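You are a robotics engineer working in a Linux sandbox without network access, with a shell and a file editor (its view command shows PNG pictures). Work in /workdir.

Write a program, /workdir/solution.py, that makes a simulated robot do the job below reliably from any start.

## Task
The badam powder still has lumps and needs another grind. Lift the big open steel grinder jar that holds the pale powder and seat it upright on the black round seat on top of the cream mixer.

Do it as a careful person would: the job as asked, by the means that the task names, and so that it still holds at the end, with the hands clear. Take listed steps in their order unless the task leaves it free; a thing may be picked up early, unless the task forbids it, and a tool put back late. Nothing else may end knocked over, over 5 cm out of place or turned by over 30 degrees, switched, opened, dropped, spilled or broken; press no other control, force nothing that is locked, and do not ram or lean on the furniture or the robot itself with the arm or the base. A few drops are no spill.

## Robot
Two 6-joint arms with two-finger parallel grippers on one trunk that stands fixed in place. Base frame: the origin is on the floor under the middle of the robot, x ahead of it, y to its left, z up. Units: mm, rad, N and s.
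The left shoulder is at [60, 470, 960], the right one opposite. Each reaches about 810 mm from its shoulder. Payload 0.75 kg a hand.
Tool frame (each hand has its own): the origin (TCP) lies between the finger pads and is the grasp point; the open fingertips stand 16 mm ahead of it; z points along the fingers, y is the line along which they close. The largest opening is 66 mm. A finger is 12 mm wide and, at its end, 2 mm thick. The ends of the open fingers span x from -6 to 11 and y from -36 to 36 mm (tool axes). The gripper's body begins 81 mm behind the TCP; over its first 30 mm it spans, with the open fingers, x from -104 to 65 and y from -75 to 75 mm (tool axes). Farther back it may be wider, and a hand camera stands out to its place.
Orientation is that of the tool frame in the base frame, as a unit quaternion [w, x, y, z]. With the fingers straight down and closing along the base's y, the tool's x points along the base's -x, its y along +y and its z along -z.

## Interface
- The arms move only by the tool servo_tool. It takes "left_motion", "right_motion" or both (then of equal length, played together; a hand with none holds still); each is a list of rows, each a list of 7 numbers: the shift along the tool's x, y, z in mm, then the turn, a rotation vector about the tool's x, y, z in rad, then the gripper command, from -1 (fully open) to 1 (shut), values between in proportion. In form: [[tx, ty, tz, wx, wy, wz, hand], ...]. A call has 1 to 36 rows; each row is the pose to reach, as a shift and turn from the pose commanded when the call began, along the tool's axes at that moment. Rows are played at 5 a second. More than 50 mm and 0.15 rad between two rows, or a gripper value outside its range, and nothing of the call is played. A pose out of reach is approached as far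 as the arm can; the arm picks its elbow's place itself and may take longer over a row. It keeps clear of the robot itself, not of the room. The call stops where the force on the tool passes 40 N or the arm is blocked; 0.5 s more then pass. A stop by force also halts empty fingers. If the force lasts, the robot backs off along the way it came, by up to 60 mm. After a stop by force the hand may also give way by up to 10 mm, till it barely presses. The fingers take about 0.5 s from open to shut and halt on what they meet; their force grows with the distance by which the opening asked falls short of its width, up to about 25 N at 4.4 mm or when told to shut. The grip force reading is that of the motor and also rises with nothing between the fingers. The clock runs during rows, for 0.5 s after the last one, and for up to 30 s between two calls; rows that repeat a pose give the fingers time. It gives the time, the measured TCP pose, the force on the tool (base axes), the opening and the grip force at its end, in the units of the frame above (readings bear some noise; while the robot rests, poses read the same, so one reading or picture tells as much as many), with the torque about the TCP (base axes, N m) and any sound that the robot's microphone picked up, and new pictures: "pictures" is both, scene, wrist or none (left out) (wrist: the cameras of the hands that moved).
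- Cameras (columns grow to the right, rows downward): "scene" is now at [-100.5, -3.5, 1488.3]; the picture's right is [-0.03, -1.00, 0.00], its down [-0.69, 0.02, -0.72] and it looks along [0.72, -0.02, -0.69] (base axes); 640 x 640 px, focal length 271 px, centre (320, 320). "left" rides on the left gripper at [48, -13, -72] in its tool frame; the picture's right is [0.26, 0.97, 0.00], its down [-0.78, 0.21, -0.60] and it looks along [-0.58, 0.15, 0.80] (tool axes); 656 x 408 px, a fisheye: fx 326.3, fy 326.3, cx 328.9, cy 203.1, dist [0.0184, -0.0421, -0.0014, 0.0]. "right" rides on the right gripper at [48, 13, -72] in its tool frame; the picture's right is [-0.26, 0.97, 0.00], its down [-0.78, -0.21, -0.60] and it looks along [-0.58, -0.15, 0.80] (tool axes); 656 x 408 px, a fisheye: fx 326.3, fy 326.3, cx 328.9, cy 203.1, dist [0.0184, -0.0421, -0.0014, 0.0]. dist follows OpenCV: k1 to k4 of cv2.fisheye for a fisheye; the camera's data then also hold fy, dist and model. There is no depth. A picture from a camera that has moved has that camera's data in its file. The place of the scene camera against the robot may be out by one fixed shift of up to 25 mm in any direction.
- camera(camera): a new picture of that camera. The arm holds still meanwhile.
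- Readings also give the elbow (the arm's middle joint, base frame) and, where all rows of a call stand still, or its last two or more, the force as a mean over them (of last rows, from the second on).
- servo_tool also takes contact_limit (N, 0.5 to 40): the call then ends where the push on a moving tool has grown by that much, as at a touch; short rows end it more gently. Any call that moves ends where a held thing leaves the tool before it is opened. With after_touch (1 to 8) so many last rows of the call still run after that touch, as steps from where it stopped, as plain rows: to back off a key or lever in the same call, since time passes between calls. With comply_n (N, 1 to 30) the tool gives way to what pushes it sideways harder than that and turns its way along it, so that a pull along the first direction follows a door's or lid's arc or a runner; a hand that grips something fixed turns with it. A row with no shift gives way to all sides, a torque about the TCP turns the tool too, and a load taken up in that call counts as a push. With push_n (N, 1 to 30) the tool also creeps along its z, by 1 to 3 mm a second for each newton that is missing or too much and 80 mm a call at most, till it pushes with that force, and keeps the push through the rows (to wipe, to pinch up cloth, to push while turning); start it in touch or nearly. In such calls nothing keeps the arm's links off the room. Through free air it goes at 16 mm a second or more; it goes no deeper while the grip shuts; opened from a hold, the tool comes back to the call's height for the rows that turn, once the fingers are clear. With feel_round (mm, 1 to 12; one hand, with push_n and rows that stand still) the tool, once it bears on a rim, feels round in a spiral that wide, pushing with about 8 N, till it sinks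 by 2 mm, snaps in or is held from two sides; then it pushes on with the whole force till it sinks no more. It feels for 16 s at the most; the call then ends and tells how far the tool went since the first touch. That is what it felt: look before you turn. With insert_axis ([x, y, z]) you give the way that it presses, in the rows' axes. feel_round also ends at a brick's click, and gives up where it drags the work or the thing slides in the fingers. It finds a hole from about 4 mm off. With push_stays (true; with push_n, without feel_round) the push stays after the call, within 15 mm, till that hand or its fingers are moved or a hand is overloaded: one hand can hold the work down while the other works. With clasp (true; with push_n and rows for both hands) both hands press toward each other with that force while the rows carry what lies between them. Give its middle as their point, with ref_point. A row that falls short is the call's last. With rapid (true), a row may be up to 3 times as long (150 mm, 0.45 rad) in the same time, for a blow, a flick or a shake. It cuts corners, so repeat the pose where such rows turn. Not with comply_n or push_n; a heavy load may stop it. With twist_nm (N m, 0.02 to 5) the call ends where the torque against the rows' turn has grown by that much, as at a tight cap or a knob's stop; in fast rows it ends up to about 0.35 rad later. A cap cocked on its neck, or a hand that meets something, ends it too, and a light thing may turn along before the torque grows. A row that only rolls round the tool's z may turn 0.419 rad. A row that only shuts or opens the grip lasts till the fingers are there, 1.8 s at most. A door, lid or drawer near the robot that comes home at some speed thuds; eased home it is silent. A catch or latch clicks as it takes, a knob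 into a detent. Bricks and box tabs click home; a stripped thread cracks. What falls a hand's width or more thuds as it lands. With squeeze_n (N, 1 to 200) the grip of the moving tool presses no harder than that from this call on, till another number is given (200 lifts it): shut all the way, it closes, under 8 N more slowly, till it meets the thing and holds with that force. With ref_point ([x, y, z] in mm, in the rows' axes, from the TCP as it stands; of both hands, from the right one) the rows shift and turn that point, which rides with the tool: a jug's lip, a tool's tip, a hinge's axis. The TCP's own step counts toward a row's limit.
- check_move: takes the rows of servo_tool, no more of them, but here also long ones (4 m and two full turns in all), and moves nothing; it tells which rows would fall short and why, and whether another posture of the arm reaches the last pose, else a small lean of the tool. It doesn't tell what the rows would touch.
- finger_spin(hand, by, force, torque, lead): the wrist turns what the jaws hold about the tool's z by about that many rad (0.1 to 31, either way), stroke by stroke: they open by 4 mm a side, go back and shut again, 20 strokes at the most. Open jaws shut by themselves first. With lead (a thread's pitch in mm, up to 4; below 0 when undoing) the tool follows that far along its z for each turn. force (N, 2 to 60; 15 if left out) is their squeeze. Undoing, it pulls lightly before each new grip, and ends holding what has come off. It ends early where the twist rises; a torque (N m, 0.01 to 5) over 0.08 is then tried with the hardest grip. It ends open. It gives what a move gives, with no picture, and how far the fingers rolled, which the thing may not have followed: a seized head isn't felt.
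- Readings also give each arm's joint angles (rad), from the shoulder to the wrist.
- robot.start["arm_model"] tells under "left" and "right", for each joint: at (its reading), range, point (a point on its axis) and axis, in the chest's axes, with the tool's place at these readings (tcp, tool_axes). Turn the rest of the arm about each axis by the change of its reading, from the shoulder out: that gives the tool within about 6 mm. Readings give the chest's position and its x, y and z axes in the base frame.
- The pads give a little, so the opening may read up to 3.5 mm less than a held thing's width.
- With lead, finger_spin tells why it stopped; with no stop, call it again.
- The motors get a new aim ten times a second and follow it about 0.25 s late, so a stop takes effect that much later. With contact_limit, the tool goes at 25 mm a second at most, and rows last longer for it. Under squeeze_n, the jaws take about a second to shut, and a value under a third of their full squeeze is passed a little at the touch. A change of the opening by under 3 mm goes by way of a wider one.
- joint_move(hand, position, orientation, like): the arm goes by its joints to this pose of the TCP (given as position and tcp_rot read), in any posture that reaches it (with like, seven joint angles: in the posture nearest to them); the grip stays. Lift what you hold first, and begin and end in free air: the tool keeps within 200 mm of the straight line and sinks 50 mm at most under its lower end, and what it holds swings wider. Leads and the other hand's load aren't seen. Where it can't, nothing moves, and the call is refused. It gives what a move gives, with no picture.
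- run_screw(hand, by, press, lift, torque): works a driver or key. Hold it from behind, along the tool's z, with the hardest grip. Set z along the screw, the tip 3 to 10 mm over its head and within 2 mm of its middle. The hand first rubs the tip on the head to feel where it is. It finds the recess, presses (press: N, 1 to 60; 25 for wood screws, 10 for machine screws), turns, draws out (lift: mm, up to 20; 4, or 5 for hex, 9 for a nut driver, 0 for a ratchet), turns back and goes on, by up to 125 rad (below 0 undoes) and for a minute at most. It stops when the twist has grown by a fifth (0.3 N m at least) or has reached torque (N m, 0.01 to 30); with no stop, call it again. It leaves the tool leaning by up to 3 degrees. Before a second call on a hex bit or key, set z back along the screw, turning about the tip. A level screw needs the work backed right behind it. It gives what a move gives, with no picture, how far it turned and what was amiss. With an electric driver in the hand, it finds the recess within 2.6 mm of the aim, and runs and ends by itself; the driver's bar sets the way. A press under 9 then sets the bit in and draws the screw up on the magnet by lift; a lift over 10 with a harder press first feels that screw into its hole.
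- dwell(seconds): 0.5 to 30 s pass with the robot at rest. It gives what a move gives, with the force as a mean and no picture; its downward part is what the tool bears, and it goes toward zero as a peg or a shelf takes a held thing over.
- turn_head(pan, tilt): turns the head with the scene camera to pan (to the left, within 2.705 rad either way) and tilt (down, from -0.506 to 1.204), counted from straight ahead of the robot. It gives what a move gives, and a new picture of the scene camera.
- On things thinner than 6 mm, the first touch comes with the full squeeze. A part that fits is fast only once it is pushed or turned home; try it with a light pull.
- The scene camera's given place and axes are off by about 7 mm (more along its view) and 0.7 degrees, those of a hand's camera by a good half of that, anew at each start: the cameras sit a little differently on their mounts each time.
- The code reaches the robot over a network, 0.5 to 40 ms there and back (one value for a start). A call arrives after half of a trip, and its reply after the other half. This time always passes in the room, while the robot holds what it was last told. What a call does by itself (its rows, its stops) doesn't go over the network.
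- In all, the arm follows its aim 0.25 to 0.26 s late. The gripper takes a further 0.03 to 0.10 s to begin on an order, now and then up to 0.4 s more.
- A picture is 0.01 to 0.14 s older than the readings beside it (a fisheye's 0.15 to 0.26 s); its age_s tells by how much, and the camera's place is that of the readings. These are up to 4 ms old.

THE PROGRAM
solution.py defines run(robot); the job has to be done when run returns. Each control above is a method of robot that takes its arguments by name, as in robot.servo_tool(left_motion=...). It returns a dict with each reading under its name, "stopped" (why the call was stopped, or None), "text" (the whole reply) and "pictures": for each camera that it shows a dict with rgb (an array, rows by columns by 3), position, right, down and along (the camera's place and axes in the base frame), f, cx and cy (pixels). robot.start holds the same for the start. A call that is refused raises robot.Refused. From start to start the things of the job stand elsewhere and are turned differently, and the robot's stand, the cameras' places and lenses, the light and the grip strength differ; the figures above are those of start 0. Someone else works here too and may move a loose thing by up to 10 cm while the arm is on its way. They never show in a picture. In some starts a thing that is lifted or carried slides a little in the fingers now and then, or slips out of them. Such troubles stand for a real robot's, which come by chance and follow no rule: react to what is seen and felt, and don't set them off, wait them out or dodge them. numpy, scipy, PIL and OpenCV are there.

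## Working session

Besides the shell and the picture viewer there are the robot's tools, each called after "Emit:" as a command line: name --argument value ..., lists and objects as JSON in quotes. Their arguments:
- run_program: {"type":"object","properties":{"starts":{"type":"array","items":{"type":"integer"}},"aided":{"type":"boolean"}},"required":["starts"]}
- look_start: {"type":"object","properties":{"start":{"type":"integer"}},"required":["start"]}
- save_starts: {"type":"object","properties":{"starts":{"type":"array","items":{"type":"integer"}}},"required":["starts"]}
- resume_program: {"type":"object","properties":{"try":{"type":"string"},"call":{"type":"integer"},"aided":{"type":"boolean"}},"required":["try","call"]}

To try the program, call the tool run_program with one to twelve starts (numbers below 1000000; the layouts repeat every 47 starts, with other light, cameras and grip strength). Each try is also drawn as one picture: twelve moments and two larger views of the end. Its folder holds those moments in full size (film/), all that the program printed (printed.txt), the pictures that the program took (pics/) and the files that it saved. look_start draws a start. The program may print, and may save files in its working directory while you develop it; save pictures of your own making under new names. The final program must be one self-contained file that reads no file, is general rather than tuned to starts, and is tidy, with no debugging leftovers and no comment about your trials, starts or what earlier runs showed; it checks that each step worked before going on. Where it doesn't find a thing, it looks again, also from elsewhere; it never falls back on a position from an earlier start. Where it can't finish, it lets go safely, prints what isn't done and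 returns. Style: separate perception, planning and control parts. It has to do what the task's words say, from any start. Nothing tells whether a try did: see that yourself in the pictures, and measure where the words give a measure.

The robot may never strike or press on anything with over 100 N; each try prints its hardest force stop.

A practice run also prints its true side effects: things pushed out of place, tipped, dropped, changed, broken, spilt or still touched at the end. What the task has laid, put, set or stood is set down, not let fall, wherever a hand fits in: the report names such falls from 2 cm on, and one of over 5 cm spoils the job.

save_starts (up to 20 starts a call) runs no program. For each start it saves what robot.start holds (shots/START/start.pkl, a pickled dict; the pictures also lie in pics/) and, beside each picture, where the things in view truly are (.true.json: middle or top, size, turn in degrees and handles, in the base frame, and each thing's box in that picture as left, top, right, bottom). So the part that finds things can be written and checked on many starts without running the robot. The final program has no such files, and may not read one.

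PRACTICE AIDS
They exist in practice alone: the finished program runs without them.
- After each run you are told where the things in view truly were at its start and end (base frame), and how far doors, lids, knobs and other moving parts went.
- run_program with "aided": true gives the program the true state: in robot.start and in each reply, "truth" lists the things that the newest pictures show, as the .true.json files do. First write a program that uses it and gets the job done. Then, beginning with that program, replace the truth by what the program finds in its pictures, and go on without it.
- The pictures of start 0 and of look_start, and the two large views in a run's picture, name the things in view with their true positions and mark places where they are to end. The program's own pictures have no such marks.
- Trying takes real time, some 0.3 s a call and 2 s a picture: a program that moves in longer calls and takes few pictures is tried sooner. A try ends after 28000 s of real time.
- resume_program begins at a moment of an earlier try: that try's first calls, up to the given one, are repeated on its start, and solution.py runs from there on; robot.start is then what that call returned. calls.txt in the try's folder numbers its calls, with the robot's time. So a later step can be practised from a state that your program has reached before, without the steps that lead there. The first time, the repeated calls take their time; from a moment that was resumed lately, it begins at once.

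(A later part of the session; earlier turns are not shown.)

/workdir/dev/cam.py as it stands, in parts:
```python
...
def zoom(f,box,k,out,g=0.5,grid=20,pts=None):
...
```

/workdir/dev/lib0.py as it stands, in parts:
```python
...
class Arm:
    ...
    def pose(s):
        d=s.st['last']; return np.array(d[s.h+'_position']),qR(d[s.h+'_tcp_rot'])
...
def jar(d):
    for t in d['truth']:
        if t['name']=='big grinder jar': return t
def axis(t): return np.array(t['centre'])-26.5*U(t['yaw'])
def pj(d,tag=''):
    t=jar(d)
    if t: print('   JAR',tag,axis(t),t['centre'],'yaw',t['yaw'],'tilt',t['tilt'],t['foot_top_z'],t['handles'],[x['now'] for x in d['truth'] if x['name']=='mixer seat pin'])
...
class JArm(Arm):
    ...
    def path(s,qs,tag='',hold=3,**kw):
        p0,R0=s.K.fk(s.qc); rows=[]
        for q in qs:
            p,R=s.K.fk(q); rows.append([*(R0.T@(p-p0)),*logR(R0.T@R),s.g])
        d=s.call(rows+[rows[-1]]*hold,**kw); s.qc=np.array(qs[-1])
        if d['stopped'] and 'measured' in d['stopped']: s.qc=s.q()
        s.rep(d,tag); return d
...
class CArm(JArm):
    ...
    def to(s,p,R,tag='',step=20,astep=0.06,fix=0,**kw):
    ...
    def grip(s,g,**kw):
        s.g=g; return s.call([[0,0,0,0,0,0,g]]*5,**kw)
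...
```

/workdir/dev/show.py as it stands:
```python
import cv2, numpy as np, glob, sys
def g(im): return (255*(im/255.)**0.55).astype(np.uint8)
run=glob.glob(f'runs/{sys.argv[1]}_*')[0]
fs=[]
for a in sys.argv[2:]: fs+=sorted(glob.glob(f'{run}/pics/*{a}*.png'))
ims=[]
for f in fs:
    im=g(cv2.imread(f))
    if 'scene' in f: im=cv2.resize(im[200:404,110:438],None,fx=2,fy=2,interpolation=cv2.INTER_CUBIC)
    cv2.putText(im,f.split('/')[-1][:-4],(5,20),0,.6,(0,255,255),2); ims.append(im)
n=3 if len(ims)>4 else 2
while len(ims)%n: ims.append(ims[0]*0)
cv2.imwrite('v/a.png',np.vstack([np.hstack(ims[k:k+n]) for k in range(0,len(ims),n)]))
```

```bash
cd /workdir; cat runs/010_start0/calls.txt | cut -c1-200; cat runs/010_start0/printed.txt | cut -c1-250; ls runs/010_start0/pics; cat shots/0/pics/000_scene.true.json | head -c 3000
```

```text
1 4.4 s servo_tool
2 8.3 s servo_tool
3 8.3 s camera
4 8.3 s camera
5 10.9 s servo_tool
6 12.4 s servo_tool
7 12.4 s camera
8 15.1 s servo_tool
9 16.6 s servo_tool
10 16.6 s camera
11 18.6 s servo_tool
12 23.3 s servo_tool
13 25.8 s servo_tool
14 28.3 s servo_tool
15 32.6 s servo_tool
16 34.1 s servo_tool
17 37.6 s servo_tool
18 42.2 s servo_tool
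19 44.1 s servo_tool
20 46.4 s servo_tool
21 48.3 s servo_tool
22 50.6 s servo_tool
23 52.6 s servo_tool
24 54.9 s servo_tool
25 54.9 s camera
26 54.9 s camera
27 54.9 s camera
28 57.5 s servo_tool
29 57.5 s camera
30 59.6 s servo_tool
31 59.6 s camera
32 62.6 s servo_tool
33 62.6 s camera
 q [ 0.513 -0.276  1.716  0.012  1.681 -0.356] lead [ 16   4  -6 -12   6  11] Fr,t,z [ 5.  -1.1  2.9] [0.04, 0.12, 0.02] p [ 300.4 -331.6 1104.5] r 277 
      err [ 0.4 -1.6  4.5] [ 1.2 -0.7 -0.2] eq [ 16  15   1 -12   6  11]
look q [ 1.1    0.632  0.845 -0.33   1.504  1.372] lead [  3 -12   1   3  -3   5] Fr,t,z [-3.7  1.1 -2.5] [0.05, 0.14, 0.0] p [ 369.5    5.2 1008.5] r 558 
      err [ 2.   1.7 12.5] [-1.  -0.8 -0. ] eq [ 3 17  8  3 -3  5]
above q [ 0.944  0.763  0.766 -0.302  1.401  1.239] lead [ -1 -12   8  -3  -7   3] Fr,t,z [-20.3   2.6  -6. ] [-0.24, -0.28, -0.07] p [454.6  25.5 962.1] r 594 
      err [ 0.2 -1.3 16.1] [-1.2 -0.8 -0.2] eq [-1 19 15 -3 -7  3]
above q [ 0.942  0.778  0.782 -0.304  1.393  1.243] lead [  0 -14   2  -2  -4   2] Fr,t,z [15.8 -2.1  4.9] [0.23, 0.31, 0.09] p [454.5  26.5 948.2] r 593 
      err [ 0.1 -0.3  2.2] [-0.3 -0.1  0. ] eq [ 1  4 -1 -1  1 -1]
down q [ 0.942  0.806  0.925 -0.321  1.232  1.304] lead [  0 -17  12   0 -13  -2] Fr,t,z [-10.4   2.2  -3.1] [-0.31, -0.18, -0.09] p [454.7  26.8 889.2] r 593 
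      err [ 0.3 -0.   3.2] [-0.1 -0.2  0.4] eq [ 1  2  9  2 -8 -5]
down q [ 0.944  0.806  0.935 -0.319  1.223  1.302] lead [ -1 -15   8  -1 -10  -4] Fr,t,z [ 7.7 -1.   1.5] [0.21, 0.01, 0.08] p [454.2  26.7 886.3] r 593 
      err [-0.2 -0.1  0.3] [-0.1  0.1  0. ] eq [-1  2 -1  0  1 -3]
   JAR grip [460.811 -38.797 833.   ] [469.0, -64.0, 833.0] yaw -72.0 tilt 0 [760.0, 906.0] [[496.0, -146.0, 862.0]] [-0.0]
drag q [ 0.871  0.269  1.866 -0.389  0.817  1.391] lead [ -1  -6   7  -1   5 -10] Fr,t,z [ 9.9 -0.5  3.3] [0.11, 0.5, 0.14] p [381.8 173.3 886.1] r 438 
      err [ 0.1 -2.6  0.1] [-0.9 -0.4  0.1] eq [-1  1 -3 -1 16 -9]
   JAR  [387.372 107.056 833.   ] [396.0, 82.0, 833.0] yaw -71.0 tilt 0 [760.0, 906.0] [[424.0, 1.0, 862.0]] [-0.0]
lift q [ 0.871  0.208  1.82  -0.349  0.939  1.311] lead [ -1 -25 -13  -5  -6  13] Fr,t,z [ -3.1  -0.  -11.9] [0.18, -0.06, -0.07] p [378.4 178.1 920.8] r 432 
      err [-3.3  2.2 -5.2] [ 0.6  0.6 -0.7] eq [ -1  -1 -16  -5   7  14]
   JAR  [378.589 118.713 858.   ] [385.0, 93.0, 858.0] yaw -76.0 tilt 7 [772.0, 943.0] [[406.0, 6.0, 876.0]] [-0.0]
level q [ 0.836  0.143  1.927 -0.304  0.745  1.307] lead [  0 -29  -5  -6  -9  21] Fr,t,z [  4.4  -1.8 -10. ] [0.62, 0.0, 0.0] p [380.  176.6 921.4] r 434 
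      err [-1.7  0.7 -4.6] [ 0.6  0.4 -1. ] eq [ 0 -6 -7 -5  5 22]
   JAR  [380.49  109.921 869.   ] [386.0, 84.0, 869.0] yaw -78.0 tilt 1 [793.0, 944.0] [[403.0, -1.0, 897.0]] [-0.0]
rise q [ 0.834  0.028  1.543 -0.222  1.23   1.159] lead [  2 -30  -8   0  -8  13] Fr,t,z [ 9.6 -1.6 -3.8] [0.81, 0.4, 0.04] p [ 382.5  176.  1074.8] r 436 
      err [ 0.8  0.1 -6.2] [ 0.8  0.3 -0.7] eq [ 2 -9 -8  1  7 14]
rise q [ 0.838  0.019  1.541 -0.222  1.234  1.173] lead [ -1 -28 -12   1  -7   8] Fr,t,z [ 5.3 -1.1 -7. ] [0.63, 0.12, 0.02] p [ 380.6  176.  1078.5] r 435 
      err [-1.1  0.1 -2.5] [ 0.3  0.1 -0.2] eq [-2  0 -6  1  3  0]
   JAR  [ 384.141  110.597 1020.   ] [391.0, 85.0, 1020.0] yaw -75.0 tilt 2 [943.0, 1097.0] [[413.0, 1.0, 1047.0]] [-0.0]
 q [ 0.649  0.045  1.614  0.288  1.012 -0.583] lead [  8  -2  -4 -13  -6  11] Fr,t,z [-3.  -0.2 -2.3] [-0.17, 0.09, 0.05] p [ 399.7 -151.8 1059.2] r 466 
      err [-0.3 -1.8  9.2] [ 1.  -0.5  0.1] eq [  8  17   5 -13  -6  11]
out q [ 0.461  0.016  1.545 -0.197  1.225  1.129] lead [  6 -26 -14 -13  -6  18] Fr,t,z [ -2.9   0.2 -10.5] [0.57, 0.59, 0.02] p [ 465.   310.1 1078.5] r 435 
      err [-1.1  0.4 -2.5] [-0.4  0.5 -0.3] eq [  5   1  -8 -12   4  10]
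   JAR  [ 489.181  251.969 1021.   ] [504.0, 230.0, 1021.0] yaw -56.0 tilt 1 [945.0, 1096.0] [[553.0, 158.0, 1048.0]] [-0.0]
shoulder up q [ 0.459 -0.044  1.546 -0.188  1.222  1.122] lead [  3 -26  -7  -9  -8  16] Fr,t,z [ 1.9 -0.3 -8.4] [0.34, 0.01, -0.08] p [ 457.8  312.8 1103.4] r 428 
   JAR  [ 485.181  251.969 1050.   ] [500.0, 230.0, 1050.0] yaw -56.0 tilt 3 [970.0, 1130.0] [[546.0, 159.0, 1082.0]] [-0.0]
out q [ 0.461  0.119  1.417 -0.197  1.25   1.124] lead [  5 -30 -16 -10  -4  16] Fr,t,z [ -0.5  -0.5 -11.6] [0.57, 0.21, 0.02] p [ 492.2  297.1 1078. ] r 465 
      err [-0.9  0.4 -3. ] [-0.2  0.4 -0.2] eq [  3   1 -10 -10   6   7]
   JAR  [ 516.181  237.969 1020.   ] [531.0, 216.0, 1020.0] yaw -56.0 tilt 1 [944.0, 1096.0] [[580.0, 144.0, 1047.0]] [-0.0]
shoulder up q [ 0.456  0.061  1.424 -0.187  1.244  1.115] lead [  6 -31 -13 -10  -5  18] Fr,t,z [13.7 -2.4  0.5] [0.83, 0.7, 0.11] p [ 485.3  300.4 1102.2] r 458 
   JAR  [ 512.181  239.969 1049.   ] [527.0, 218.0, 1049.0] yaw -56.0 tilt 3 [969.0, 1128.0] [[573.0, 147.0, 1081.0]] [-0.0]
out q [ 0.457  0.223  1.264 -0.194  1.293  1.115] lead [  7 -30 -11 -10  -9  15] Fr,t,z [ -9.1   0.  -14.9] [0.49, 0.02, -0.02] p [ 519.3  285.2 1080.6] r 495 
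      err [-0.9  1.5 -0.4] [-0.4  0.3 -0.1] eq [  6   5  -5 -10   1   7]
   JAR  [ 544.685  227.882 1014.   ] [561.0, 207.0, 1014.0] yaw -52.0 tilt 3 [935.0, 1093.0] [[614.0, 138.0, 1039.0]] [-0.0]
shoulder up q [ 0.457  0.162  1.269 -0.187  1.288  1.115] lead [  1 -32 -11  -7  -6   9] Fr,t,z [13.1 -1.6 -0.3] [0.81, 0.71, 0.15] p [ 511.4  287.5 1109.6] r 487 
   JAR  [ 540.685  227.882 1049.   ] [557.0, 207.0, 1049.0] yaw -52.0 tilt 3 [971.0, 1126.0] [[608.0, 139.0, 1079.0]] [-0.0]
out q [ 0.459  0.321  1.117 -0.194  1.344  1.103] lead [  5 -26 -18  -7 -11  16] Fr,t,z [-13.    1.3 -19.6] [0.44, -0.09, -0.03] p [ 541.5  273.5 1081.8] r 520 
      err [-3.   1.5  0.8] [-0.2  0.3 -0.2] eq [  3  12 -13  -7  -1   7]
   JAR  [ 566.685  216.882 1015.   ] [583.0, 196.0, 1015.0] yaw -52.0 tilt 3 [936.0, 1095.0] [[636.0, 126.0, 1039.0]] [-0.0]
 q [ 0.752  0.358  1.169  0.213  1.108 -0.428] lead [ 6 -8  0 -6 -2  3] Fr,t,z [ 2.  -1.1  0.6] [-0.12, 0.28, 0.08] p [ 441.1  -62.1 1062.3] r 558 
      err [ 1.1 -2.1 12.3] [ 1.1 -0.8 -0.1] eq [ 6 16  9 -6 -2  3]
IK short 4.639806057153041
 q [ 0.777  0.686  0.363  0.127  1.799 -0.302] lead [   4  137 -334    0  168   17] Fr,t,z [25.6 -1.2  9.7] [-0.36, 0.21, -0.07] p [ 437.6  -64.8 1114. ] r 554 
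      err [ -2.4  -4.8 -16. ] [-1.2  1.8 -0.5] eq [   4  166 -328    0  168   17]
 q [ 0.74   0.372  1.553  0.602  0.517 -0.819] lead [  1  -5   3 -17  -4   9] Fr,t,z [6.2 0.6 0. ] [0.09, -0.31, -0.16] p [450.8 -37.6 977.3] r 583 
      err [ 0.8  2.4 17.3] [ 1.6 -0.9  0.1] eq [  1  21  12 -17  -4   9]
array([ 0.464,  0.295,  1.099, -0.201,  1.333,  1.119]) array([ 0.001,  0.008,  0.011, -0.   , -0.006,  0.009]) array([ 0.741,  0.367,  1.556,  0.585,  0.513, -0.81 ])
000_left.json
000_left.png
000_right.json
000_right.png
000_scene.json
000_scene.png
004_left.json
004_left.png
005_scene.json
005_scene.png
008_left.json
008_left.png
012_left.json
012_left.png
033_left.json
033_left.png
034_right.json
034_right.png
035_scene.json
035_scene.png
037_right.json
037_right.png
039_right.json
039_right.png
042_right.json
042_right.png
{"time_s": 0.0, "things": [{"name": "big grinder jar", "centre": [484.0, -57.0, 833.0], "size": [193.0, 140.0, 146.0], "yaw": -60.0, "tilt": 0, "foot_top_z": [760.0, 906.0], "handles": [[527.0, -132.0, 862.0]], "box": [301, 317, 354, 380]}, {"name": "mixer jar seat", "top": [580.0, 220.0, 910.0], "size": [148.0, 148.0], "yaw": 90.0}, {"name": "mixer motor coupler", "centre": [580.0, 220.0, 932.0], "moves": "turns", "axis": [0.0, 0.0, 1.0], "pivot": [580.0, 220.0, 932.0], "now": -0.0, "shut_open": [0.0, 360.0]}, {"name": "mixer grinder", "centre": [582.0, 220.0, 847.0], "size": [190.0, 194.0, 173.0], "yaw": 90.0, "tilt": 0, "foot_top_z": [760.0, 933.0], "box": [214, 293, 277, 360]}, {"name": "flour sieve", "centre": [415.0, -285.0, 784.0], "size": [151.0, 149.0, 47.0], "yaw": 90.0, "tilt": 0, "foot_top_z": [760.0, 807.0], "box": [377, 347, 429, 395]}]}
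```

```bash
cd /workdir; python dev/show.py 010 004_left 008_left 012_left 033_left 034_right 042_right; cp v/a.png v/b.png; python dev/mont.py v/m.png 0 1 2 3 4 5 6 7 8 9 10 11; cat dev/mont.py
```

```text
import cv2, numpy as np, json, sys
ids=[int(a) for a in sys.argv[2:]]
ims=[]
for i in ids:
    im=cv2.imread(f'shots/{i}/pics/000_scene.png')[180:480,60:640]
    cv2.putText(im,str(i),(5,20),0,0.7,(0,255,255),2)
    ims.append(im)
while len(ims)%3: ims.append(ims[0]*0)
cv2.imwrite(sys.argv[1],np.vstack([np.hstack(ims[k:k+3]) for k in range(0,len(ims),3)]))
```

View /workdir/v/b.png

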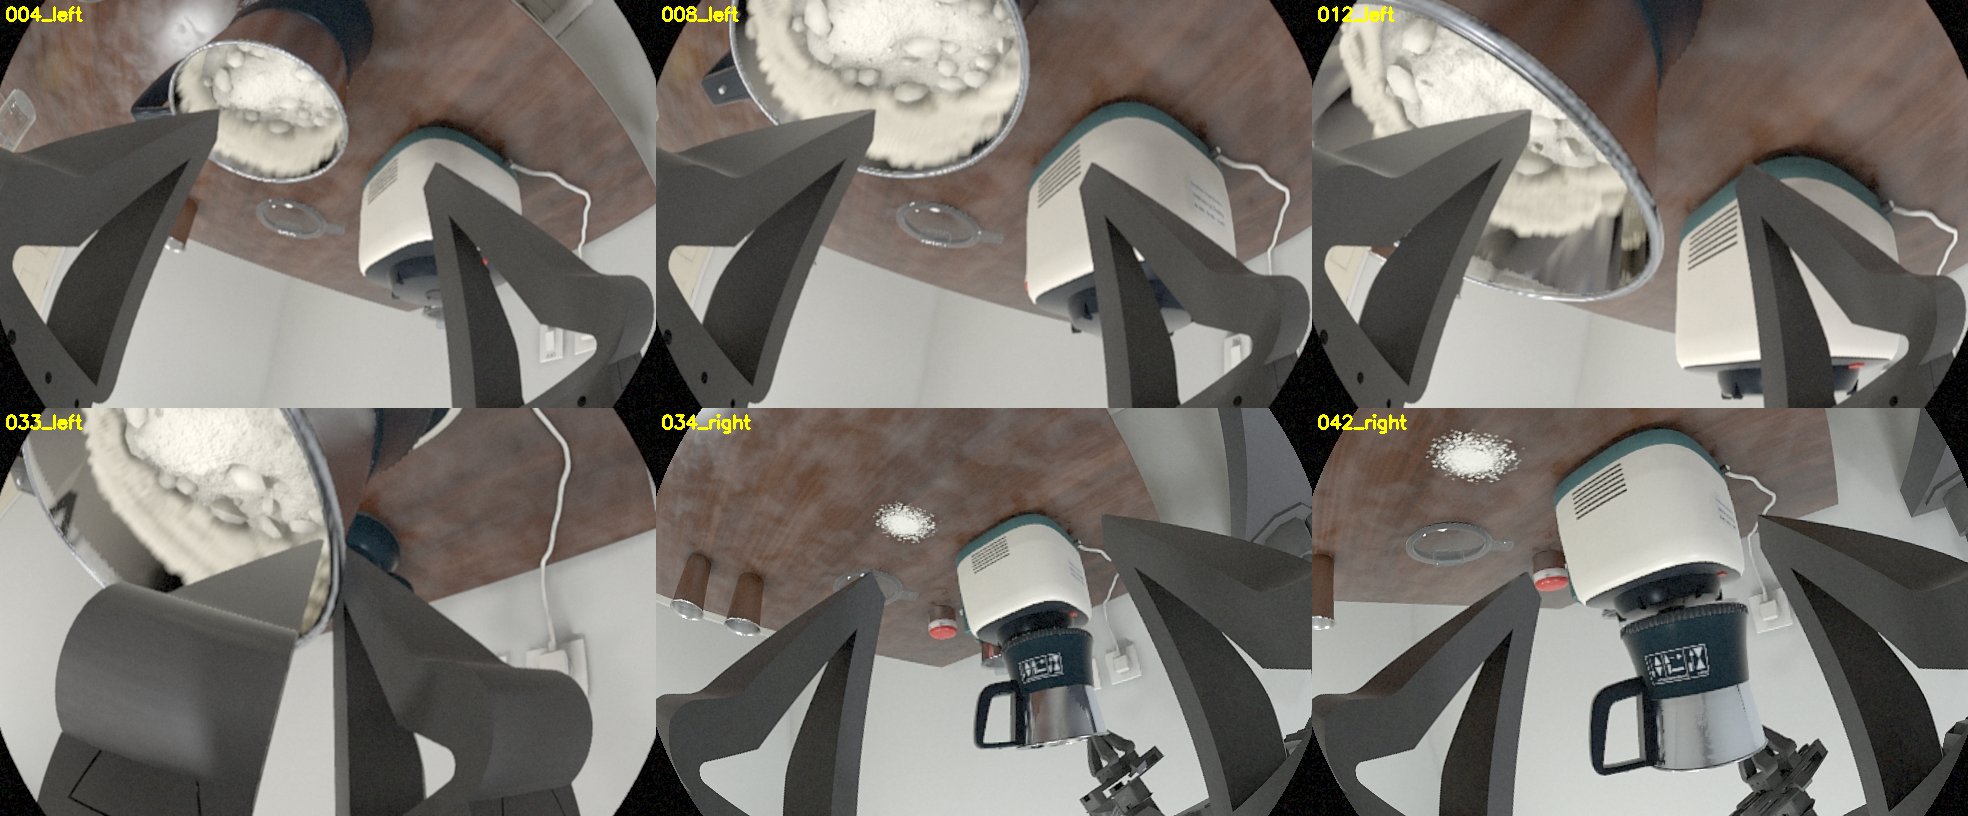

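View /workdir/v/m.png

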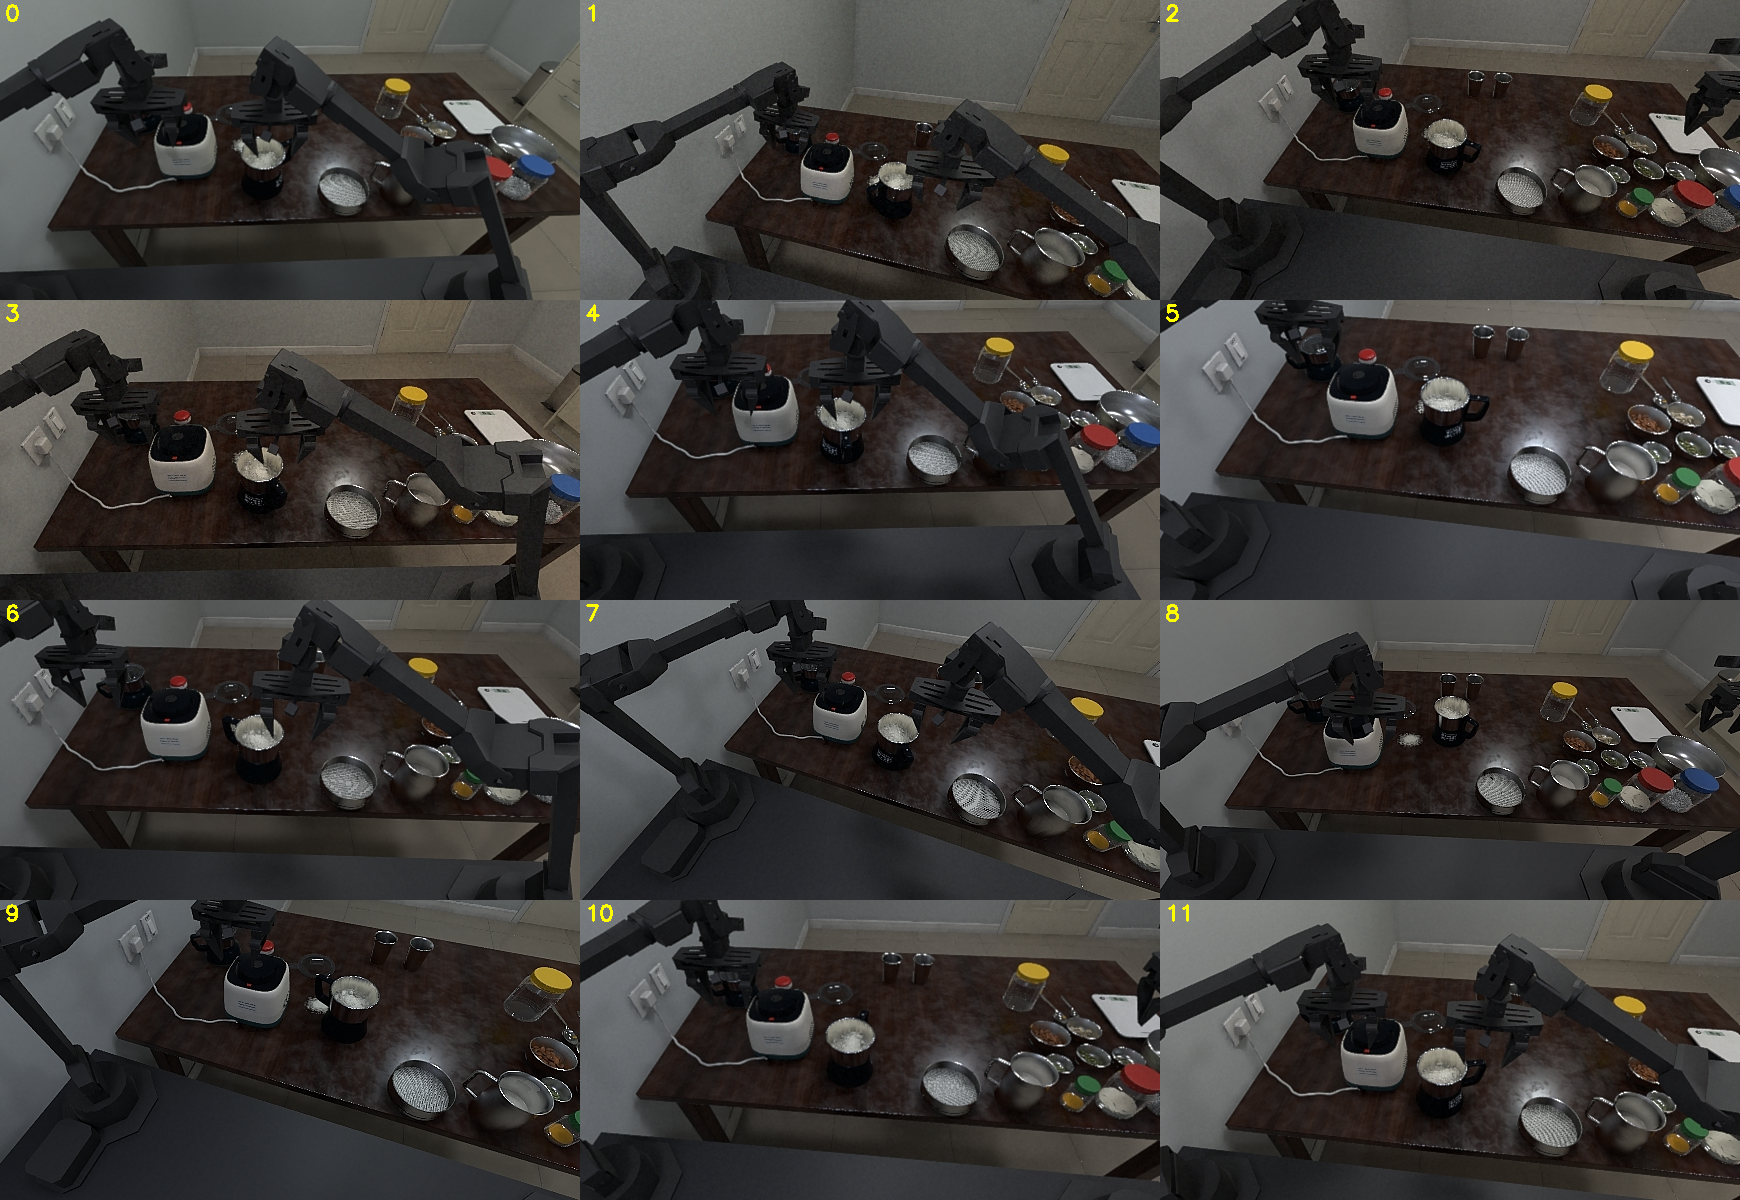

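```bash
cd /workdir; cat > dev/e9.py <<'EOF'
def run(robot):
    st={'last':dict(robot.start)}
    d=robot.dwell(seconds=.5); st['last'].update(d)
    L=CArm(robot,'left',st)
    L.qc=np.array([0.464,0.295,1.099,-0.201,1.333,1.119]); L.trim=np.array([0.001,0.008,0.011,0,-0.006,0.009]); L.load=8.3; L.g=1.
    S=np.array([580,220,910.])
    pj(d,'start')
    p,R=L.pose()
    # lower as it is: about 13 mm short
    for dz in (10,20,28,36,44):
        d=L.to(p-[0,0,dz],R,'down',step=4); pj(d,dz)
    robot.camera(camera='right')
    d=L.to(p-[0,0,44],R,'unload',step=4,load=0); pj(d)
    robot.camera(camera='right')
    d=L.grip(-0.3); pj(d,'open')
    d=robot.dwell(seconds=1); pj(d)
    robot.camera(camera='right');robot.camera(camera='left');robot.camera(camera='scene')
EOF
cat dev/lib0.py dev/e9.py > solution.py
```

```text
(no output)
```

Emit:
resume_program --try "runs/010_start0" --call 33 --aided true

```text
start 0: the program ran to its end; ended at 81 s after 14 calls; force stops 0; side effects: none; picture: runs/011_start0/film.png
truly, at the start (base frame, mm): big grinder jar middle [484.0, -57.0, 833.0], turned -60.0 degrees; mixer jar seat top [580.0, 220.0, 910.0], turned 90.0 degrees; mixer motor coupler middle [580.0, 220.0, 932.0], turned to -0.0 degrees (shut 0.0, open 360.0); mixer grinder middle [582.0, 220.0, 847.0], turned 90.0 degrees; flour sieve middle [415.0, -285.0, 784.0], turned 90.0 degrees
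truly, at the end (base frame, mm): big grinder jar middle [590.0, 192.0, 985.0], turned -60.0 degrees; big grinder jar lid pin middle [619.0, 134.0, 1053.0], slid to -0.0 (shut 0.0, open 3.0); mixer grinder middle [582.0, 220.0, 847.0], turned 90.0 degrees; flour sieve middle [415.0, -285.0, 784.0], turned 90.0 degrees; mixer grinder cord middle [501.0, 468.0, 784.0]; small grinder jar lid middle [780.0, 444.0, 884.0], turned 125.0 degrees; mixer grinder plug middle [550.0, 608.0, 930.0], turned 0.0 degrees; socket switch middle [650.0, 610.0, 930.0], turned to 9.0 degrees (shut -9.0, open 9.0); dial middle [830.0, 275.0, 808.0], turned to 0.0 degrees (shut 0.0, open 355.0); small grinder jar middle [778.0, 447.0, 815.0], turned 125.0 degrees; kitchen timer middle [830.0, 275.0, 777.0], turned 80.0 degrees; steel milk jug middle [416.0, -441.0, 828.0], turned -120.0 degrees; big grinder jar lid middle [829.0, 96.0, 780.0], turned 110.0 degrees
truly, parts that move: mixer motor coupler turns from 0 (shut) to 360 (open) degrees: -0 at the start, -37.2 to -0 on the way, -37.2 at the end; socket switch turns from -9 (shut) to 9 (open) degrees: 9 at the start, 9 to 9 on the way, 9 at the end; dial turns from 0 (shut) to 355 (open) degrees: 0 at the start, 0 to 0 on the way, 0 at the end; big grinder jar lid pin slides from 0 (shut) to 3 (open) mm: -0 at the start, -0 to -0 on the way, -0 at the end
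   JAR start [ 567.685  215.882 1018.   ] [584.0, 195.0, 1018.0] yaw -52.0 tilt 3 [939.0, 1097.0] [[637.0, 125.0, 1043.0]] []
down q [ 0.459  0.312  1.157 -0.185  1.304  1.105] lead [  1 -33 -11  -6  -4  13] Fr,t,z [ 4.9 -0.  -6.9] [0.55, 0.21, -0.03] p [ 540.9  272.1 1074.8] r 520 
      err [-0.9 -0.8  0.5] [-0.4 -0.2 -0.3] eq [ 0  4 -6 -6  6  4]
   JAR 10 [ 567.052  214.164 1009.   ] [583.0, 193.0, 1009.0] yaw -53.0 tilt 2 [931.0, 1087.0] [[635.0, 124.0, 1035.0]] []
down q [ 0.459  0.311  1.185 -0.185  1.274  1.11 ] lead [  1 -36  -1  -8  -9  15] Fr,t,z [ 9.2 -2.1 -1.4] [0.67, 0.36, 0.09] p [ 541.6  271.4 1067.7] r 521 
      err [-0.2 -1.5  3.4] [-0.5 -0.2 -0.3] eq [ 0  2  5 -8  1  6]
   JAR 20 [ 568.685  211.882 1005.   ] [585.0, 191.0, 1005.0] yaw -52.0 tilt 1 [930.0, 1081.0] [[638.0, 123.0, 1034.0]] []
down q [ 0.459  0.3    1.203 -0.183  1.25   1.112] lead [  1 -26  10 -11 -12  18] Fr,t,z [18.2 -3.5  7.2] [0.45, 0.49, -0.05] p [ 542.   270.4 1067.4] r 522 
      err [ 0.2 -2.5 11.1] [-1.  -1.  -0.5] eq [  0  11  16 -11  -2   9]
   JAR 28 [ 568.685  210.882 1005.   ] [585.0, 190.0, 1005.0] yaw -52.0 tilt 2 [929.0, 1080.0] [[637.0, 121.0, 1033.0]] []
down q [ 0.463  0.283  1.239 -0.188  1.213  1.119] lead [ -3 -10   2  -8  -1  17] Fr,t,z [14.2 -4.  11.6] [0.69, 0.47, 0.1] p [ 540.5  269.2 1066.1] r 521 
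      err [-1.3 -3.7 17.8] [-1.2 -2.1 -0.9] eq [-4 27  8 -8  9  8]
   JAR 36 [ 569.052  210.164 1004.   ] [585.0, 189.0, 1004.0] yaw -53.0 tilt 3 [927.0, 1081.0] [[636.0, 120.0, 1032.0]] []
down q [ 0.466  0.274  1.258 -0.194  1.187  1.124] lead [-6 -1 10 -4 -1 18] Fr,t,z [ 9.4 -4.1 12.4] [0.39, 0.11, -0.16] p [ 540.6  267.7 1065.5] r 521 
      err [-1.2 -5.2 25.2] [-1.5 -2.9 -1. ] eq [-7 36 16 -4  9  9]
   JAR 44 [ 569.052  210.164 1002.   ] [585.0, 189.0, 1002.0] yaw -53.0 tilt 4 [924.0, 1081.0] [[635.0, 118.0, 1030.0]] []
unload q [ 0.473  0.274  1.264 -0.19   1.194  1.126] lead [-13  21  12  -8  -4  16] Fr,t,z [-5.1 -4.4 12. ] [0.64, 0.05, 0.01] p [ 537.1  265.7 1062.6] r 519 
      err [-4.7 -7.2 22.3] [-1.5 -2.3 -1.2] eq [-14  36  10  -8   2   7]
   JAR  [ 567.323  208.594 1002.   ] [584.0, 188.0, 1002.0] yaw -51.0 tilt 6 [921.0, 1082.0] [[636.0, 119.0, 1031.0]] []
   JAR open [576.75 214.95 985.  ] [590.0, 192.0, 985.0] yaw -60.0 tilt 2 [907.0, 1063.0] [[633.0, 117.0, 1011.0]] []
   JAR  [576.75 214.95 985.  ] [590.0, 192.0, 985.0] yaw -60.0 tilt 2 [907.0, 1063.0] [[633.0, 117.0, 1011.0]] []
```

```bash
cd /workdir; ls runs/011_start0/pics runs/011_start0/film; python - <<'EOF'
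import sys,glob; sys.path.insert(0,'dev')
from cam import *
fs=sorted(glob.glob('runs/011_start0/pics/*right.png'))[-3:]
print(fs)
ims=[zoom(f,(240,100,480,380),2.6,None)[::-1,::-1] for f in fs]
cv2.imwrite('v/a.png',np.hstack(ims))
EOF
```

```text
runs/011_start0/film:
00_0s.png
01_8s.png
02_23s.png
03_28s.png
04_34s.png
05_42s.png
06_55s.png
07_63s.png
08_69s.png
09_74s.png
10_81s.png
11_81s.png

runs/011_start0/pics:
043_right.json
043_right.png
052_right.json
052_right.png
054_right.json
054_right.png
058_right.json
058_right.png
059_left.json
059_left.png
060_scene.json
060_scene.png
['runs/011_start0/pics/052_right.png', 'runs/011_start0/pics/054_right.png', 'runs/011_start0/pics/058_right.png']
```

View /workdir/v/a.png

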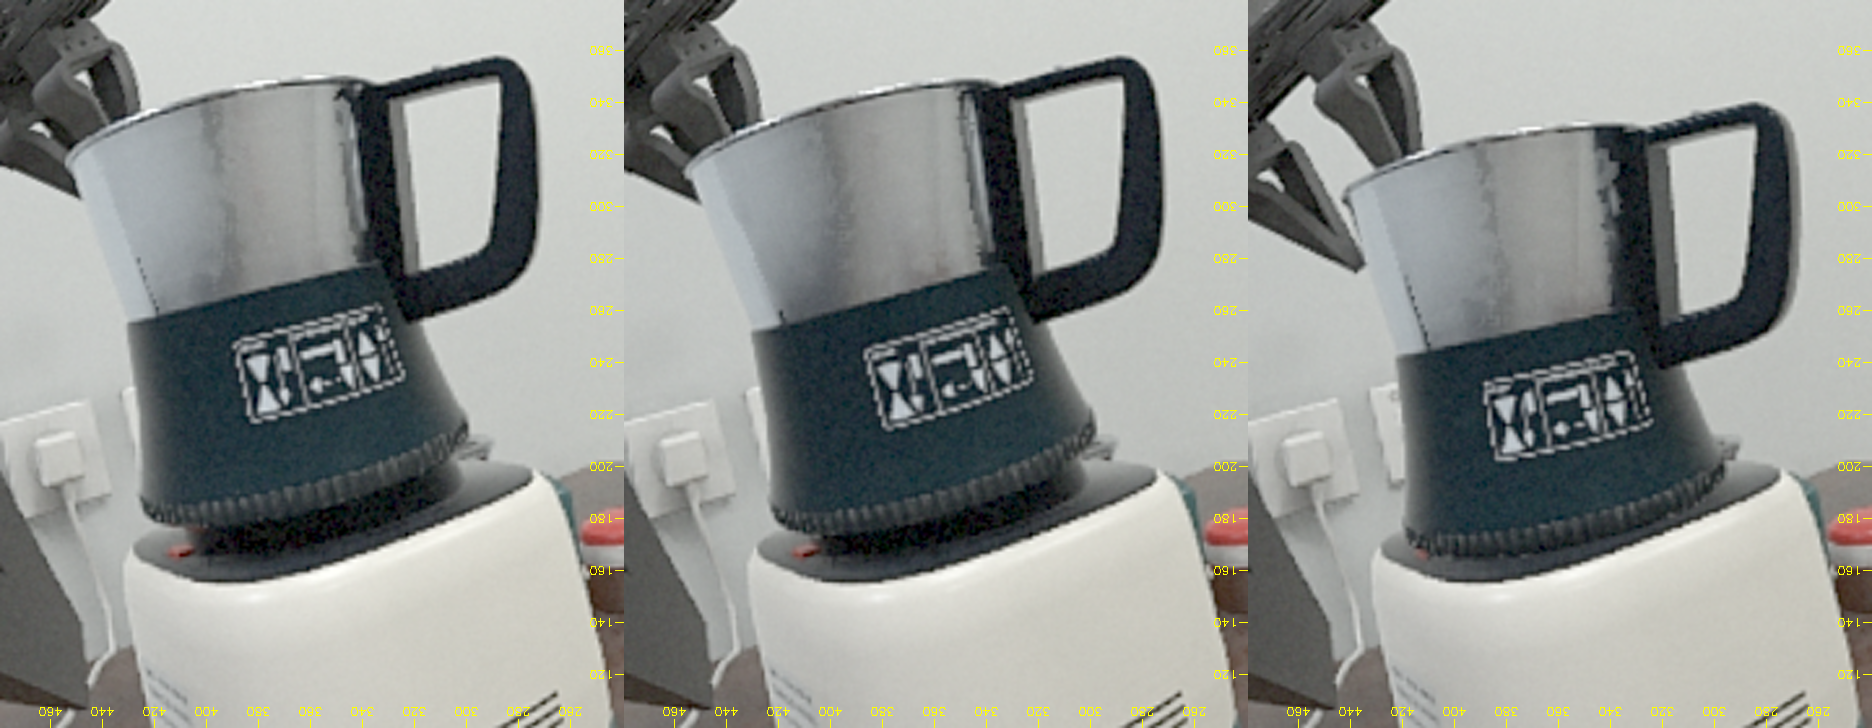

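View /workdir/runs/011_start0/film.png

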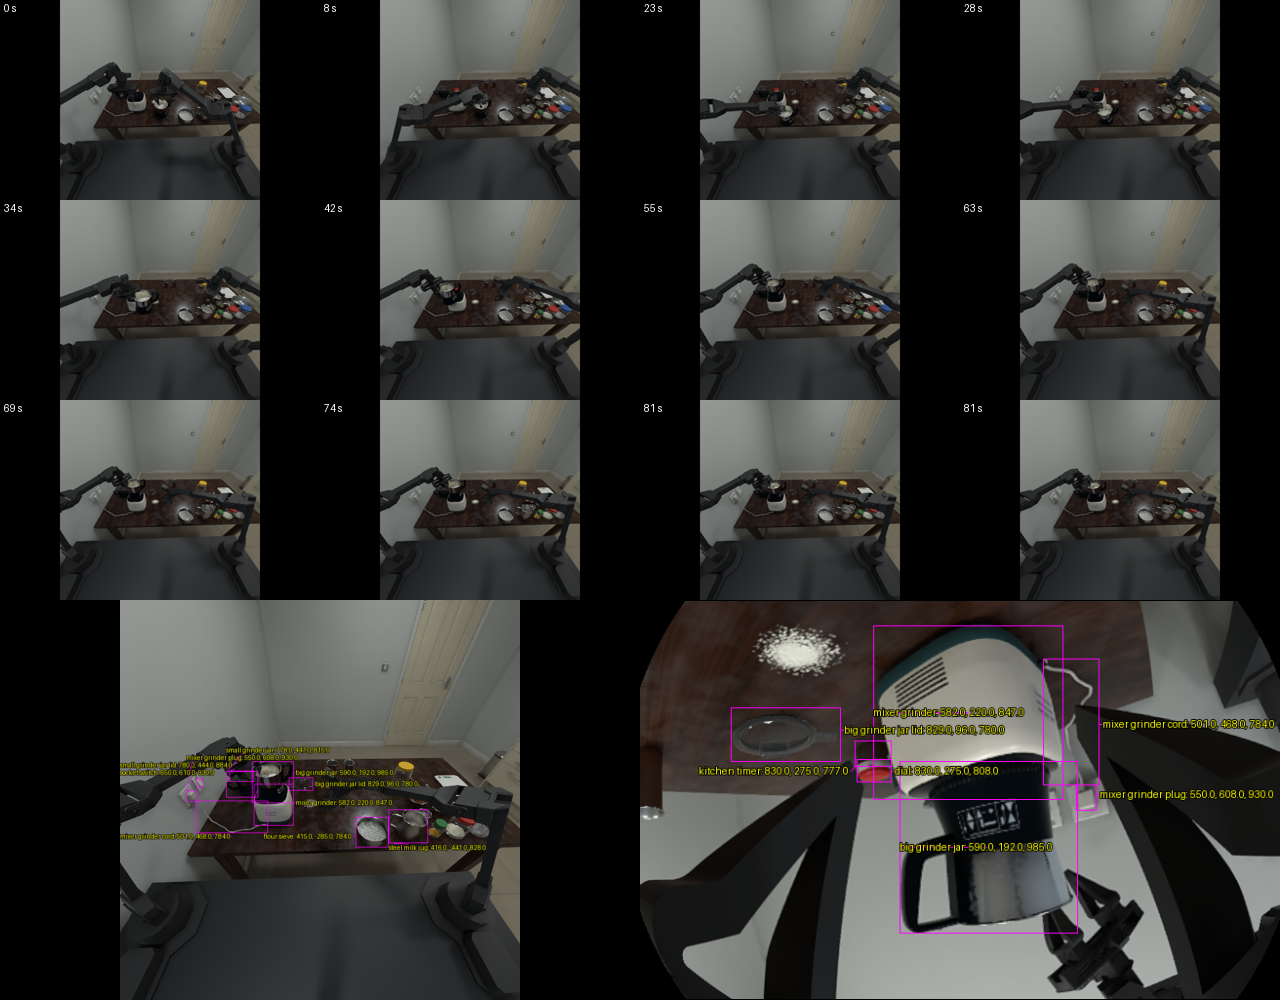

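```bash
cd /workdir; cat > dev/e10.py <<'EOF'
def jpose(d):
    t=jar(d); a=axis(t); h=np.array(t['handles'][0]); 
    return a
def run(robot):
    st={'last':dict(robot.start)}
    d=robot.dwell(seconds=.5); st['last'].update(d)
    L=CArm(robot,'left',st)
    L.qc=np.array([0.464,0.295,1.099,-0.201,1.333,1.119]); L.trim=np.array([0.001,0.008,0.011,0,-0.006,0.009]); L.load=8.3; L.g=1.
    S=np.array([580,220,910.])
    pj(d,'start')
    p,R=L.pose()
    p=p+np.r_[S[:2]+OFF-jpose(d)[:2],3]
    d=L.to(p,R,'centre',step=4); pj(d)
    robot.camera(camera='right')
    for dz in (10,20,28,36,44):
        d=L.to(p-[0,0,dz],R,'down',step=4); pj(d,dz)
    robot.camera(camera='right')
    d=L.to(p-[0,0,40],R,'unload',step=4,load=0); pj(d)
    robot.camera(camera='right')
    d=L.grip(-0.3); pj(d,'open')
    p,R=L.pose()
    d=L.to(p+[0,0,60],R,'up',step=6); pj(d)
    d=L.to(p+[-100,50,80],R,'back',step=16); pj(d)
    robot.camera(camera='right');robot.camera(camera='left');robot.camera(camera='scene')
EOF
(cat dev/lib0.py dev/e10.py; echo "OFF=np.array([0,0])") > solution.py
```

```text
(no output)
```

Emit:
resume_program --try "runs/010_start0" --call 33 --aided true

```text
start 0: the program ran to its end; ended at 85 s after 17 calls; force stops 0; side effects: none; picture: runs/012_start0/film.png
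truly, at the start (base frame, mm): big grinder jar middle [484.0, -57.0, 833.0], turned -60.0 degrees; mixer jar seat top [580.0, 220.0, 910.0], turned 90.0 degrees; mixer motor coupler middle [580.0, 220.0, 932.0], turned to -0.0 degrees (shut 0.0, open 360.0); mixer grinder middle [582.0, 220.0, 847.0], turned 90.0 degrees; flour sieve middle [415.0, -285.0, 784.0], turned 90.0 degrees
truly, at the end (base frame, mm): big grinder jar middle [596.0, 198.0, 983.0], turned -52.0 degrees; big grinder jar lid pin middle [634.0, 147.0, 1053.0], slid to -0.0 (shut 0.0, open 3.0); flour sieve middle [415.0, -285.0, 784.0], turned 90.0 degrees; mixer grinder middle [582.0, 220.0, 847.0], turned 90.0 degrees; mixer grinder plug middle [550.0, 608.0, 930.0], turned 0.0 degrees; mixer grinder cord middle [501.0, 468.0, 784.0]; socket switch middle [650.0, 610.0, 930.0], turned to 9.0 degrees (shut -9.0, open 9.0); small grinder jar lid middle [780.0, 444.0, 884.0], turned 125.0 degrees; steel milk jug middle [416.0, -441.0, 828.0], turned -120.0 degrees; big grinder jar lid middle [829.0, 96.0, 780.0], turned 110.0 degrees
truly, parts that move: mixer motor coupler turns from 0 (shut) to 360 (open) degrees: -0 at the start, -0 to -0 on the way, 0 at the end; big grinder jar lid pin slides from 0 (shut) to 3 (open) mm: -0 at the start, -0 to -0 on the way, -0 at the end; socket switch turns from -9 (shut) to 9 (open) degrees: 9 at the start, 9 to 9 on the way, 9 at the end; dial turns from 0 (shut) to 355 (open) degrees: 0 at the start, 0 to 0 on the way, 0 at the end
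 1.299  1.082] lead [  4 -41 -10  -7  -7  17] Fr,t,z [21.2 -1.9  1.1] [0.57, 0.76, 0.05] p [ 554.4  277.  1064.6] r 531 
      err [ 0.4 -0.  -2.6] [-0.2  0.3 -0.4] eq [ 3 -3 -5 -7  4  8]
   JAR 20 [579.052 220.164 999.   ] [595.0, 199.0, 999.0] yaw -53.0 tilt 3 [920.0, 1077.0] [[648.0, 129.0, 1023.0]] []
down q [ 0.436  0.347  1.155 -0.178  1.272  1.091] lead [  4 -37  -9  -9  -7  14] Fr,t,z [ 5.8 -1.3 -7.8] [0.51, 0.14, 0.01] p [ 553.6  277.1 1059. ] r 530 
      err [-0.4  0.1 -0.2] [-0.4  0.1 -0.2] eq [ 3  2 -3 -9  3  5]
   JAR 28 [578.685 218.882 993.   ] [595.0, 198.0, 993.0] yaw -52.0 tilt 2 [915.0, 1071.0] [[648.0, 129.0, 1018.0]] []
down q [ 0.436  0.347  1.18  -0.178  1.25   1.093] lead [  4 -38  -4 -11 -12  17] Fr,t,z [ 5.8 -0.8 -6.3] [0.55, 0.34, 0.03] p [ 553.2  276.8 1051.8] r 530 
      err [-0.8 -0.2  0.6] [-0.3  0.4 -0.3] eq [  3   0   2 -11  -2   8]
   JAR 36 [579.052 219.164 986.   ] [595.0, 198.0, 986.0] yaw -53.0 tilt 2 [908.0, 1064.0] [[647.0, 128.0, 1011.0]] []
down q [ 0.435  0.346  1.204 -0.182  1.223  1.101] lead [  5 -38   0  -8 -12  15] Fr,t,z [ 9.7  0.7 -4. ] [0.39, 0.27, -0.03] p [ 554.5  278.  1045.8] r 530 
      err [0.5 1.  2.6] [-0.5 -0.   0. ] eq [ 4  0  6 -8 -2  6]
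   JAR 44 [580.685 217.882 983.   ] [597.0, 197.0, 983.0] yaw -52.0 tilt 0 [910.0, 1056.0] [[650.0, 129.0, 1012.0]] []
unload q [ 0.436  0.346  1.199 -0.185  1.237  1.103] lead [  4 -16   0  -4  -9  10] Fr,t,z [-10.4   1.9  -8.8] [0.29, -0.18, -0.1] p [ 553.   278.5 1046.5] r 529 
      err [-1.   1.5 -0.7] [-0.1  0.3  0.2] eq [ 3  0 -3 -4 -3  1]
   JAR  [579.685 218.882 983.   ] [596.0, 198.0, 983.0] yaw -52.0 tilt 0 [910.0, 1057.0] [[649.0, 130.0, 1012.0]] []
   JAR open [579.685 218.882 983.   ] [596.0, 198.0, 983.0] yaw -52.0 tilt 0 [910.0, 1056.0] [[649.0, 131.0, 1012.0]] []
up q [ 0.435  0.375  0.941 -0.169  1.454  1.082] lead [  3 -10   0  -7  -3   0] Fr,t,z [-13.2   0.2 -10.3] [-0.14, -0.33, -0.07] p [ 552.6  278.2 1109.3] r 528 
      err [-0.7  0.3  2.1] [-0.7 -0.2  0.5] eq [ 2  6 -3 -7  3 -9]
   JAR  [579.685 218.882 983.   ] [596.0, 198.0, 983.0] yaw -52.0 tilt 0 [910.0, 1056.0] [[649.0, 131.0, 1012.0]] []
back q [ 0.421 -0.038  1.452 -0.166  1.358  1.087] lead [  8  -2 -10  -9   6   2] Fr,t,z [ 9.4 -0.9  5.9] [0.11, 0.33, 0.06] p [ 453.2  329.5 1125.5] r 417 
      err [-0.1  1.6 -1.7] [-0.9 -0.   0.6] eq [  7   5 -13  -9  12  -7]
   JAR  [579.685 218.882 983.   ] [596.0, 198.0, 983.0] yaw -52.0 tilt 0 [910.0, 1056.0] [[649.0, 131.0, 1012.0]] []
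```

```bash
cd /workdir; sed -i 's/^def pj(d,tag=.*/def pj(d,tag=""):/' dev/lib0.py; (cat dev/lib0.py dev/e10.py | sed 's/robot.camera(camera=.[a-z]*.)/pass/g'; echo "OFF=np.array([0,7]); JArm.rep=lambda *a:None") > solution.py
```

```text
(no output)
```

Emit:
resume_program --try "runs/010_start0" --call 33 --aided true

```text
start 0: the program ran to its end; ended at 85 s after 11 calls; force stops 0; side effects: none; picture: runs/013_start0/film.png
truly, at the start (base frame, mm): big grinder jar middle [484.0, -57.0, 833.0], turned -60.0 degrees; mixer jar seat top [580.0, 220.0, 910.0], turned 90.0 degrees; mixer motor coupler middle [580.0, 220.0, 932.0], turned to -0.0 degrees (shut 0.0, open 360.0); mixer grinder middle [582.0, 220.0, 847.0], turned 90.0 degrees; flour sieve middle [415.0, -285.0, 784.0], turned 90.0 degrees
truly, at the end (base frame, mm): big grinder jar middle [596.0, 201.0, 983.0], turned -52.0 degrees; big grinder jar lid pin middle [634.0, 149.0, 1053.0], slid to -0.0 (shut 0.0, open 3.0); flour sieve middle [415.0, -285.0, 784.0], turned 90.0 degrees; mixer grinder middle [582.0, 220.0, 847.0], turned 90.0 degrees; mixer grinder plug middle [550.0, 608.0, 930.0], turned 0.0 degrees; mixer grinder cord middle [501.0, 468.0, 784.0]; socket switch middle [650.0, 610.0, 930.0], turned to 9.0 degrees (shut -9.0, open 9.0); small grinder jar lid middle [780.0, 444.0, 884.0], turned 125.0 degrees; steel milk jug middle [416.0, -441.0, 828.0], turned -120.0 degrees; big grinder jar lid middle [829.0, 96.0, 780.0], turned 110.0 degrees
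truly, parts that move: mixer motor coupler turns from 0 (shut) to 360 (open) degrees: -0 at the start, -0 to 0.3 on the way, 0.3 at the end; big grinder jar lid pin slides from 0 (shut) to 3 (open) mm: -0 at the start, -0 to -0 on the way, -0 at the end; socket switch turns from -9 (shut) to 9 (open) degrees: 9 at the start, 9 to 9 on the way, 9 at the end; dial turns from 0 (shut) to 355 (open) degrees: 0 at the start, 0 to 0 on the way, 0 at the end
   JAR start [ 567.685  215.882 1018.   ] [584.0, 195.0, 1018.0] yaw -52.0 tilt 3 [939.0, 1097.0] [[637.0, 125.0, 1043.0]] []
      err [-1.3  0.8 -1. ] [-0.3  0.4 -0.1] eq [ 3  4 -9 -9  3  5]
   JAR  [ 577.685  227.882 1020.   ] [594.0, 207.0, 1020.0] yaw -52.0 tilt 3 [942.0, 1098.0] [[647.0, 137.0, 1045.0]] []
      err [-0.7  0.4  0.2] [-0.4  0.1 -0.4] eq [  3   4  -6 -11   4   8]
   JAR 10 [ 579.052  227.164 1012.   ] [595.0, 206.0, 1012.0] yaw -53.0 tilt 2 [934.0, 1090.0] [[648.0, 136.0, 1037.0]] []
      err [0.2 0.3 3. ] [-0.5 -0.  -0.1] eq [  4   1   8 -12  -3   5]
   JAR 20 [ 581.685  224.882 1007.   ] [598.0, 204.0, 1007.0] yaw -52.0 tilt 1 [932.0, 1082.0] [[651.0, 136.0, 1035.0]] []
      err [-0.1 -0.9  0.9] [-0.6  0.3 -0.4] eq [  4  -2   6 -16  -3  11]
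   JAR 28 [580.685 223.882 997.   ] [597.0, 203.0, 997.0] yaw -52.0 tilt 0 [924.0, 1071.0] [[650.0, 134.0, 1026.0]] []
      err [-0.8 -1.4  1.4] [-0.6  0.  -0.1] eq [  1   3  -2 -11   2   4]
   JAR 36 [580.685 222.882 990.   ] [597.0, 202.0, 990.0] yaw -52.0 tilt 1 [916.0, 1064.0] [[650.0, 134.0, 1019.0]] []
      err [-1.1 -2.1  2.9] [-0.8  0.1 -0.3] eq [  1   3   5 -17   0   6]
   JAR 44 [579.685 221.882 984.   ] [596.0, 201.0, 984.0] yaw -52.0 tilt 0 [910.0, 1058.0] [[649.0, 133.0, 1013.0]] []
      err [-1.4 -1.7 -1.1] [-0.6  0.4 -0.2] eq [ -1   2  -5 -12   3   2]
   JAR  [579.685 222.882 984.   ] [596.0, 202.0, 984.0] yaw -52.0 tilt 0 [910.0, 1058.0] [[649.0, 134.0, 1013.0]] []
   JAR open [579.685 221.882 983.   ] [596.0, 201.0, 983.0] yaw -52.0 tilt 0 [910.0, 1056.0] [[650.0, 133.0, 1012.0]] []
      err [-0.9  0.5  2. ] [-0.8 -0.2  0.5] eq [ 2  8 -8 -8  7 -9]
   JAR  [579.685 221.882 983.   ] [596.0, 201.0, 983.0] yaw -52.0 tilt 0 [910.0, 1056.0] [[650.0, 133.0, 1012.0]] []
      err [-0.4  1.5 -1.9] [-0.7 -0.1  0.1] eq [  9   8 -15 -12  13   2]
   JAR  [579.685 221.882 983.   ] [596.0, 201.0, 983.0] yaw -52.0 tilt 0 [910.0, 1056.0] [[650.0, 133.0, 1012.0]] []
```

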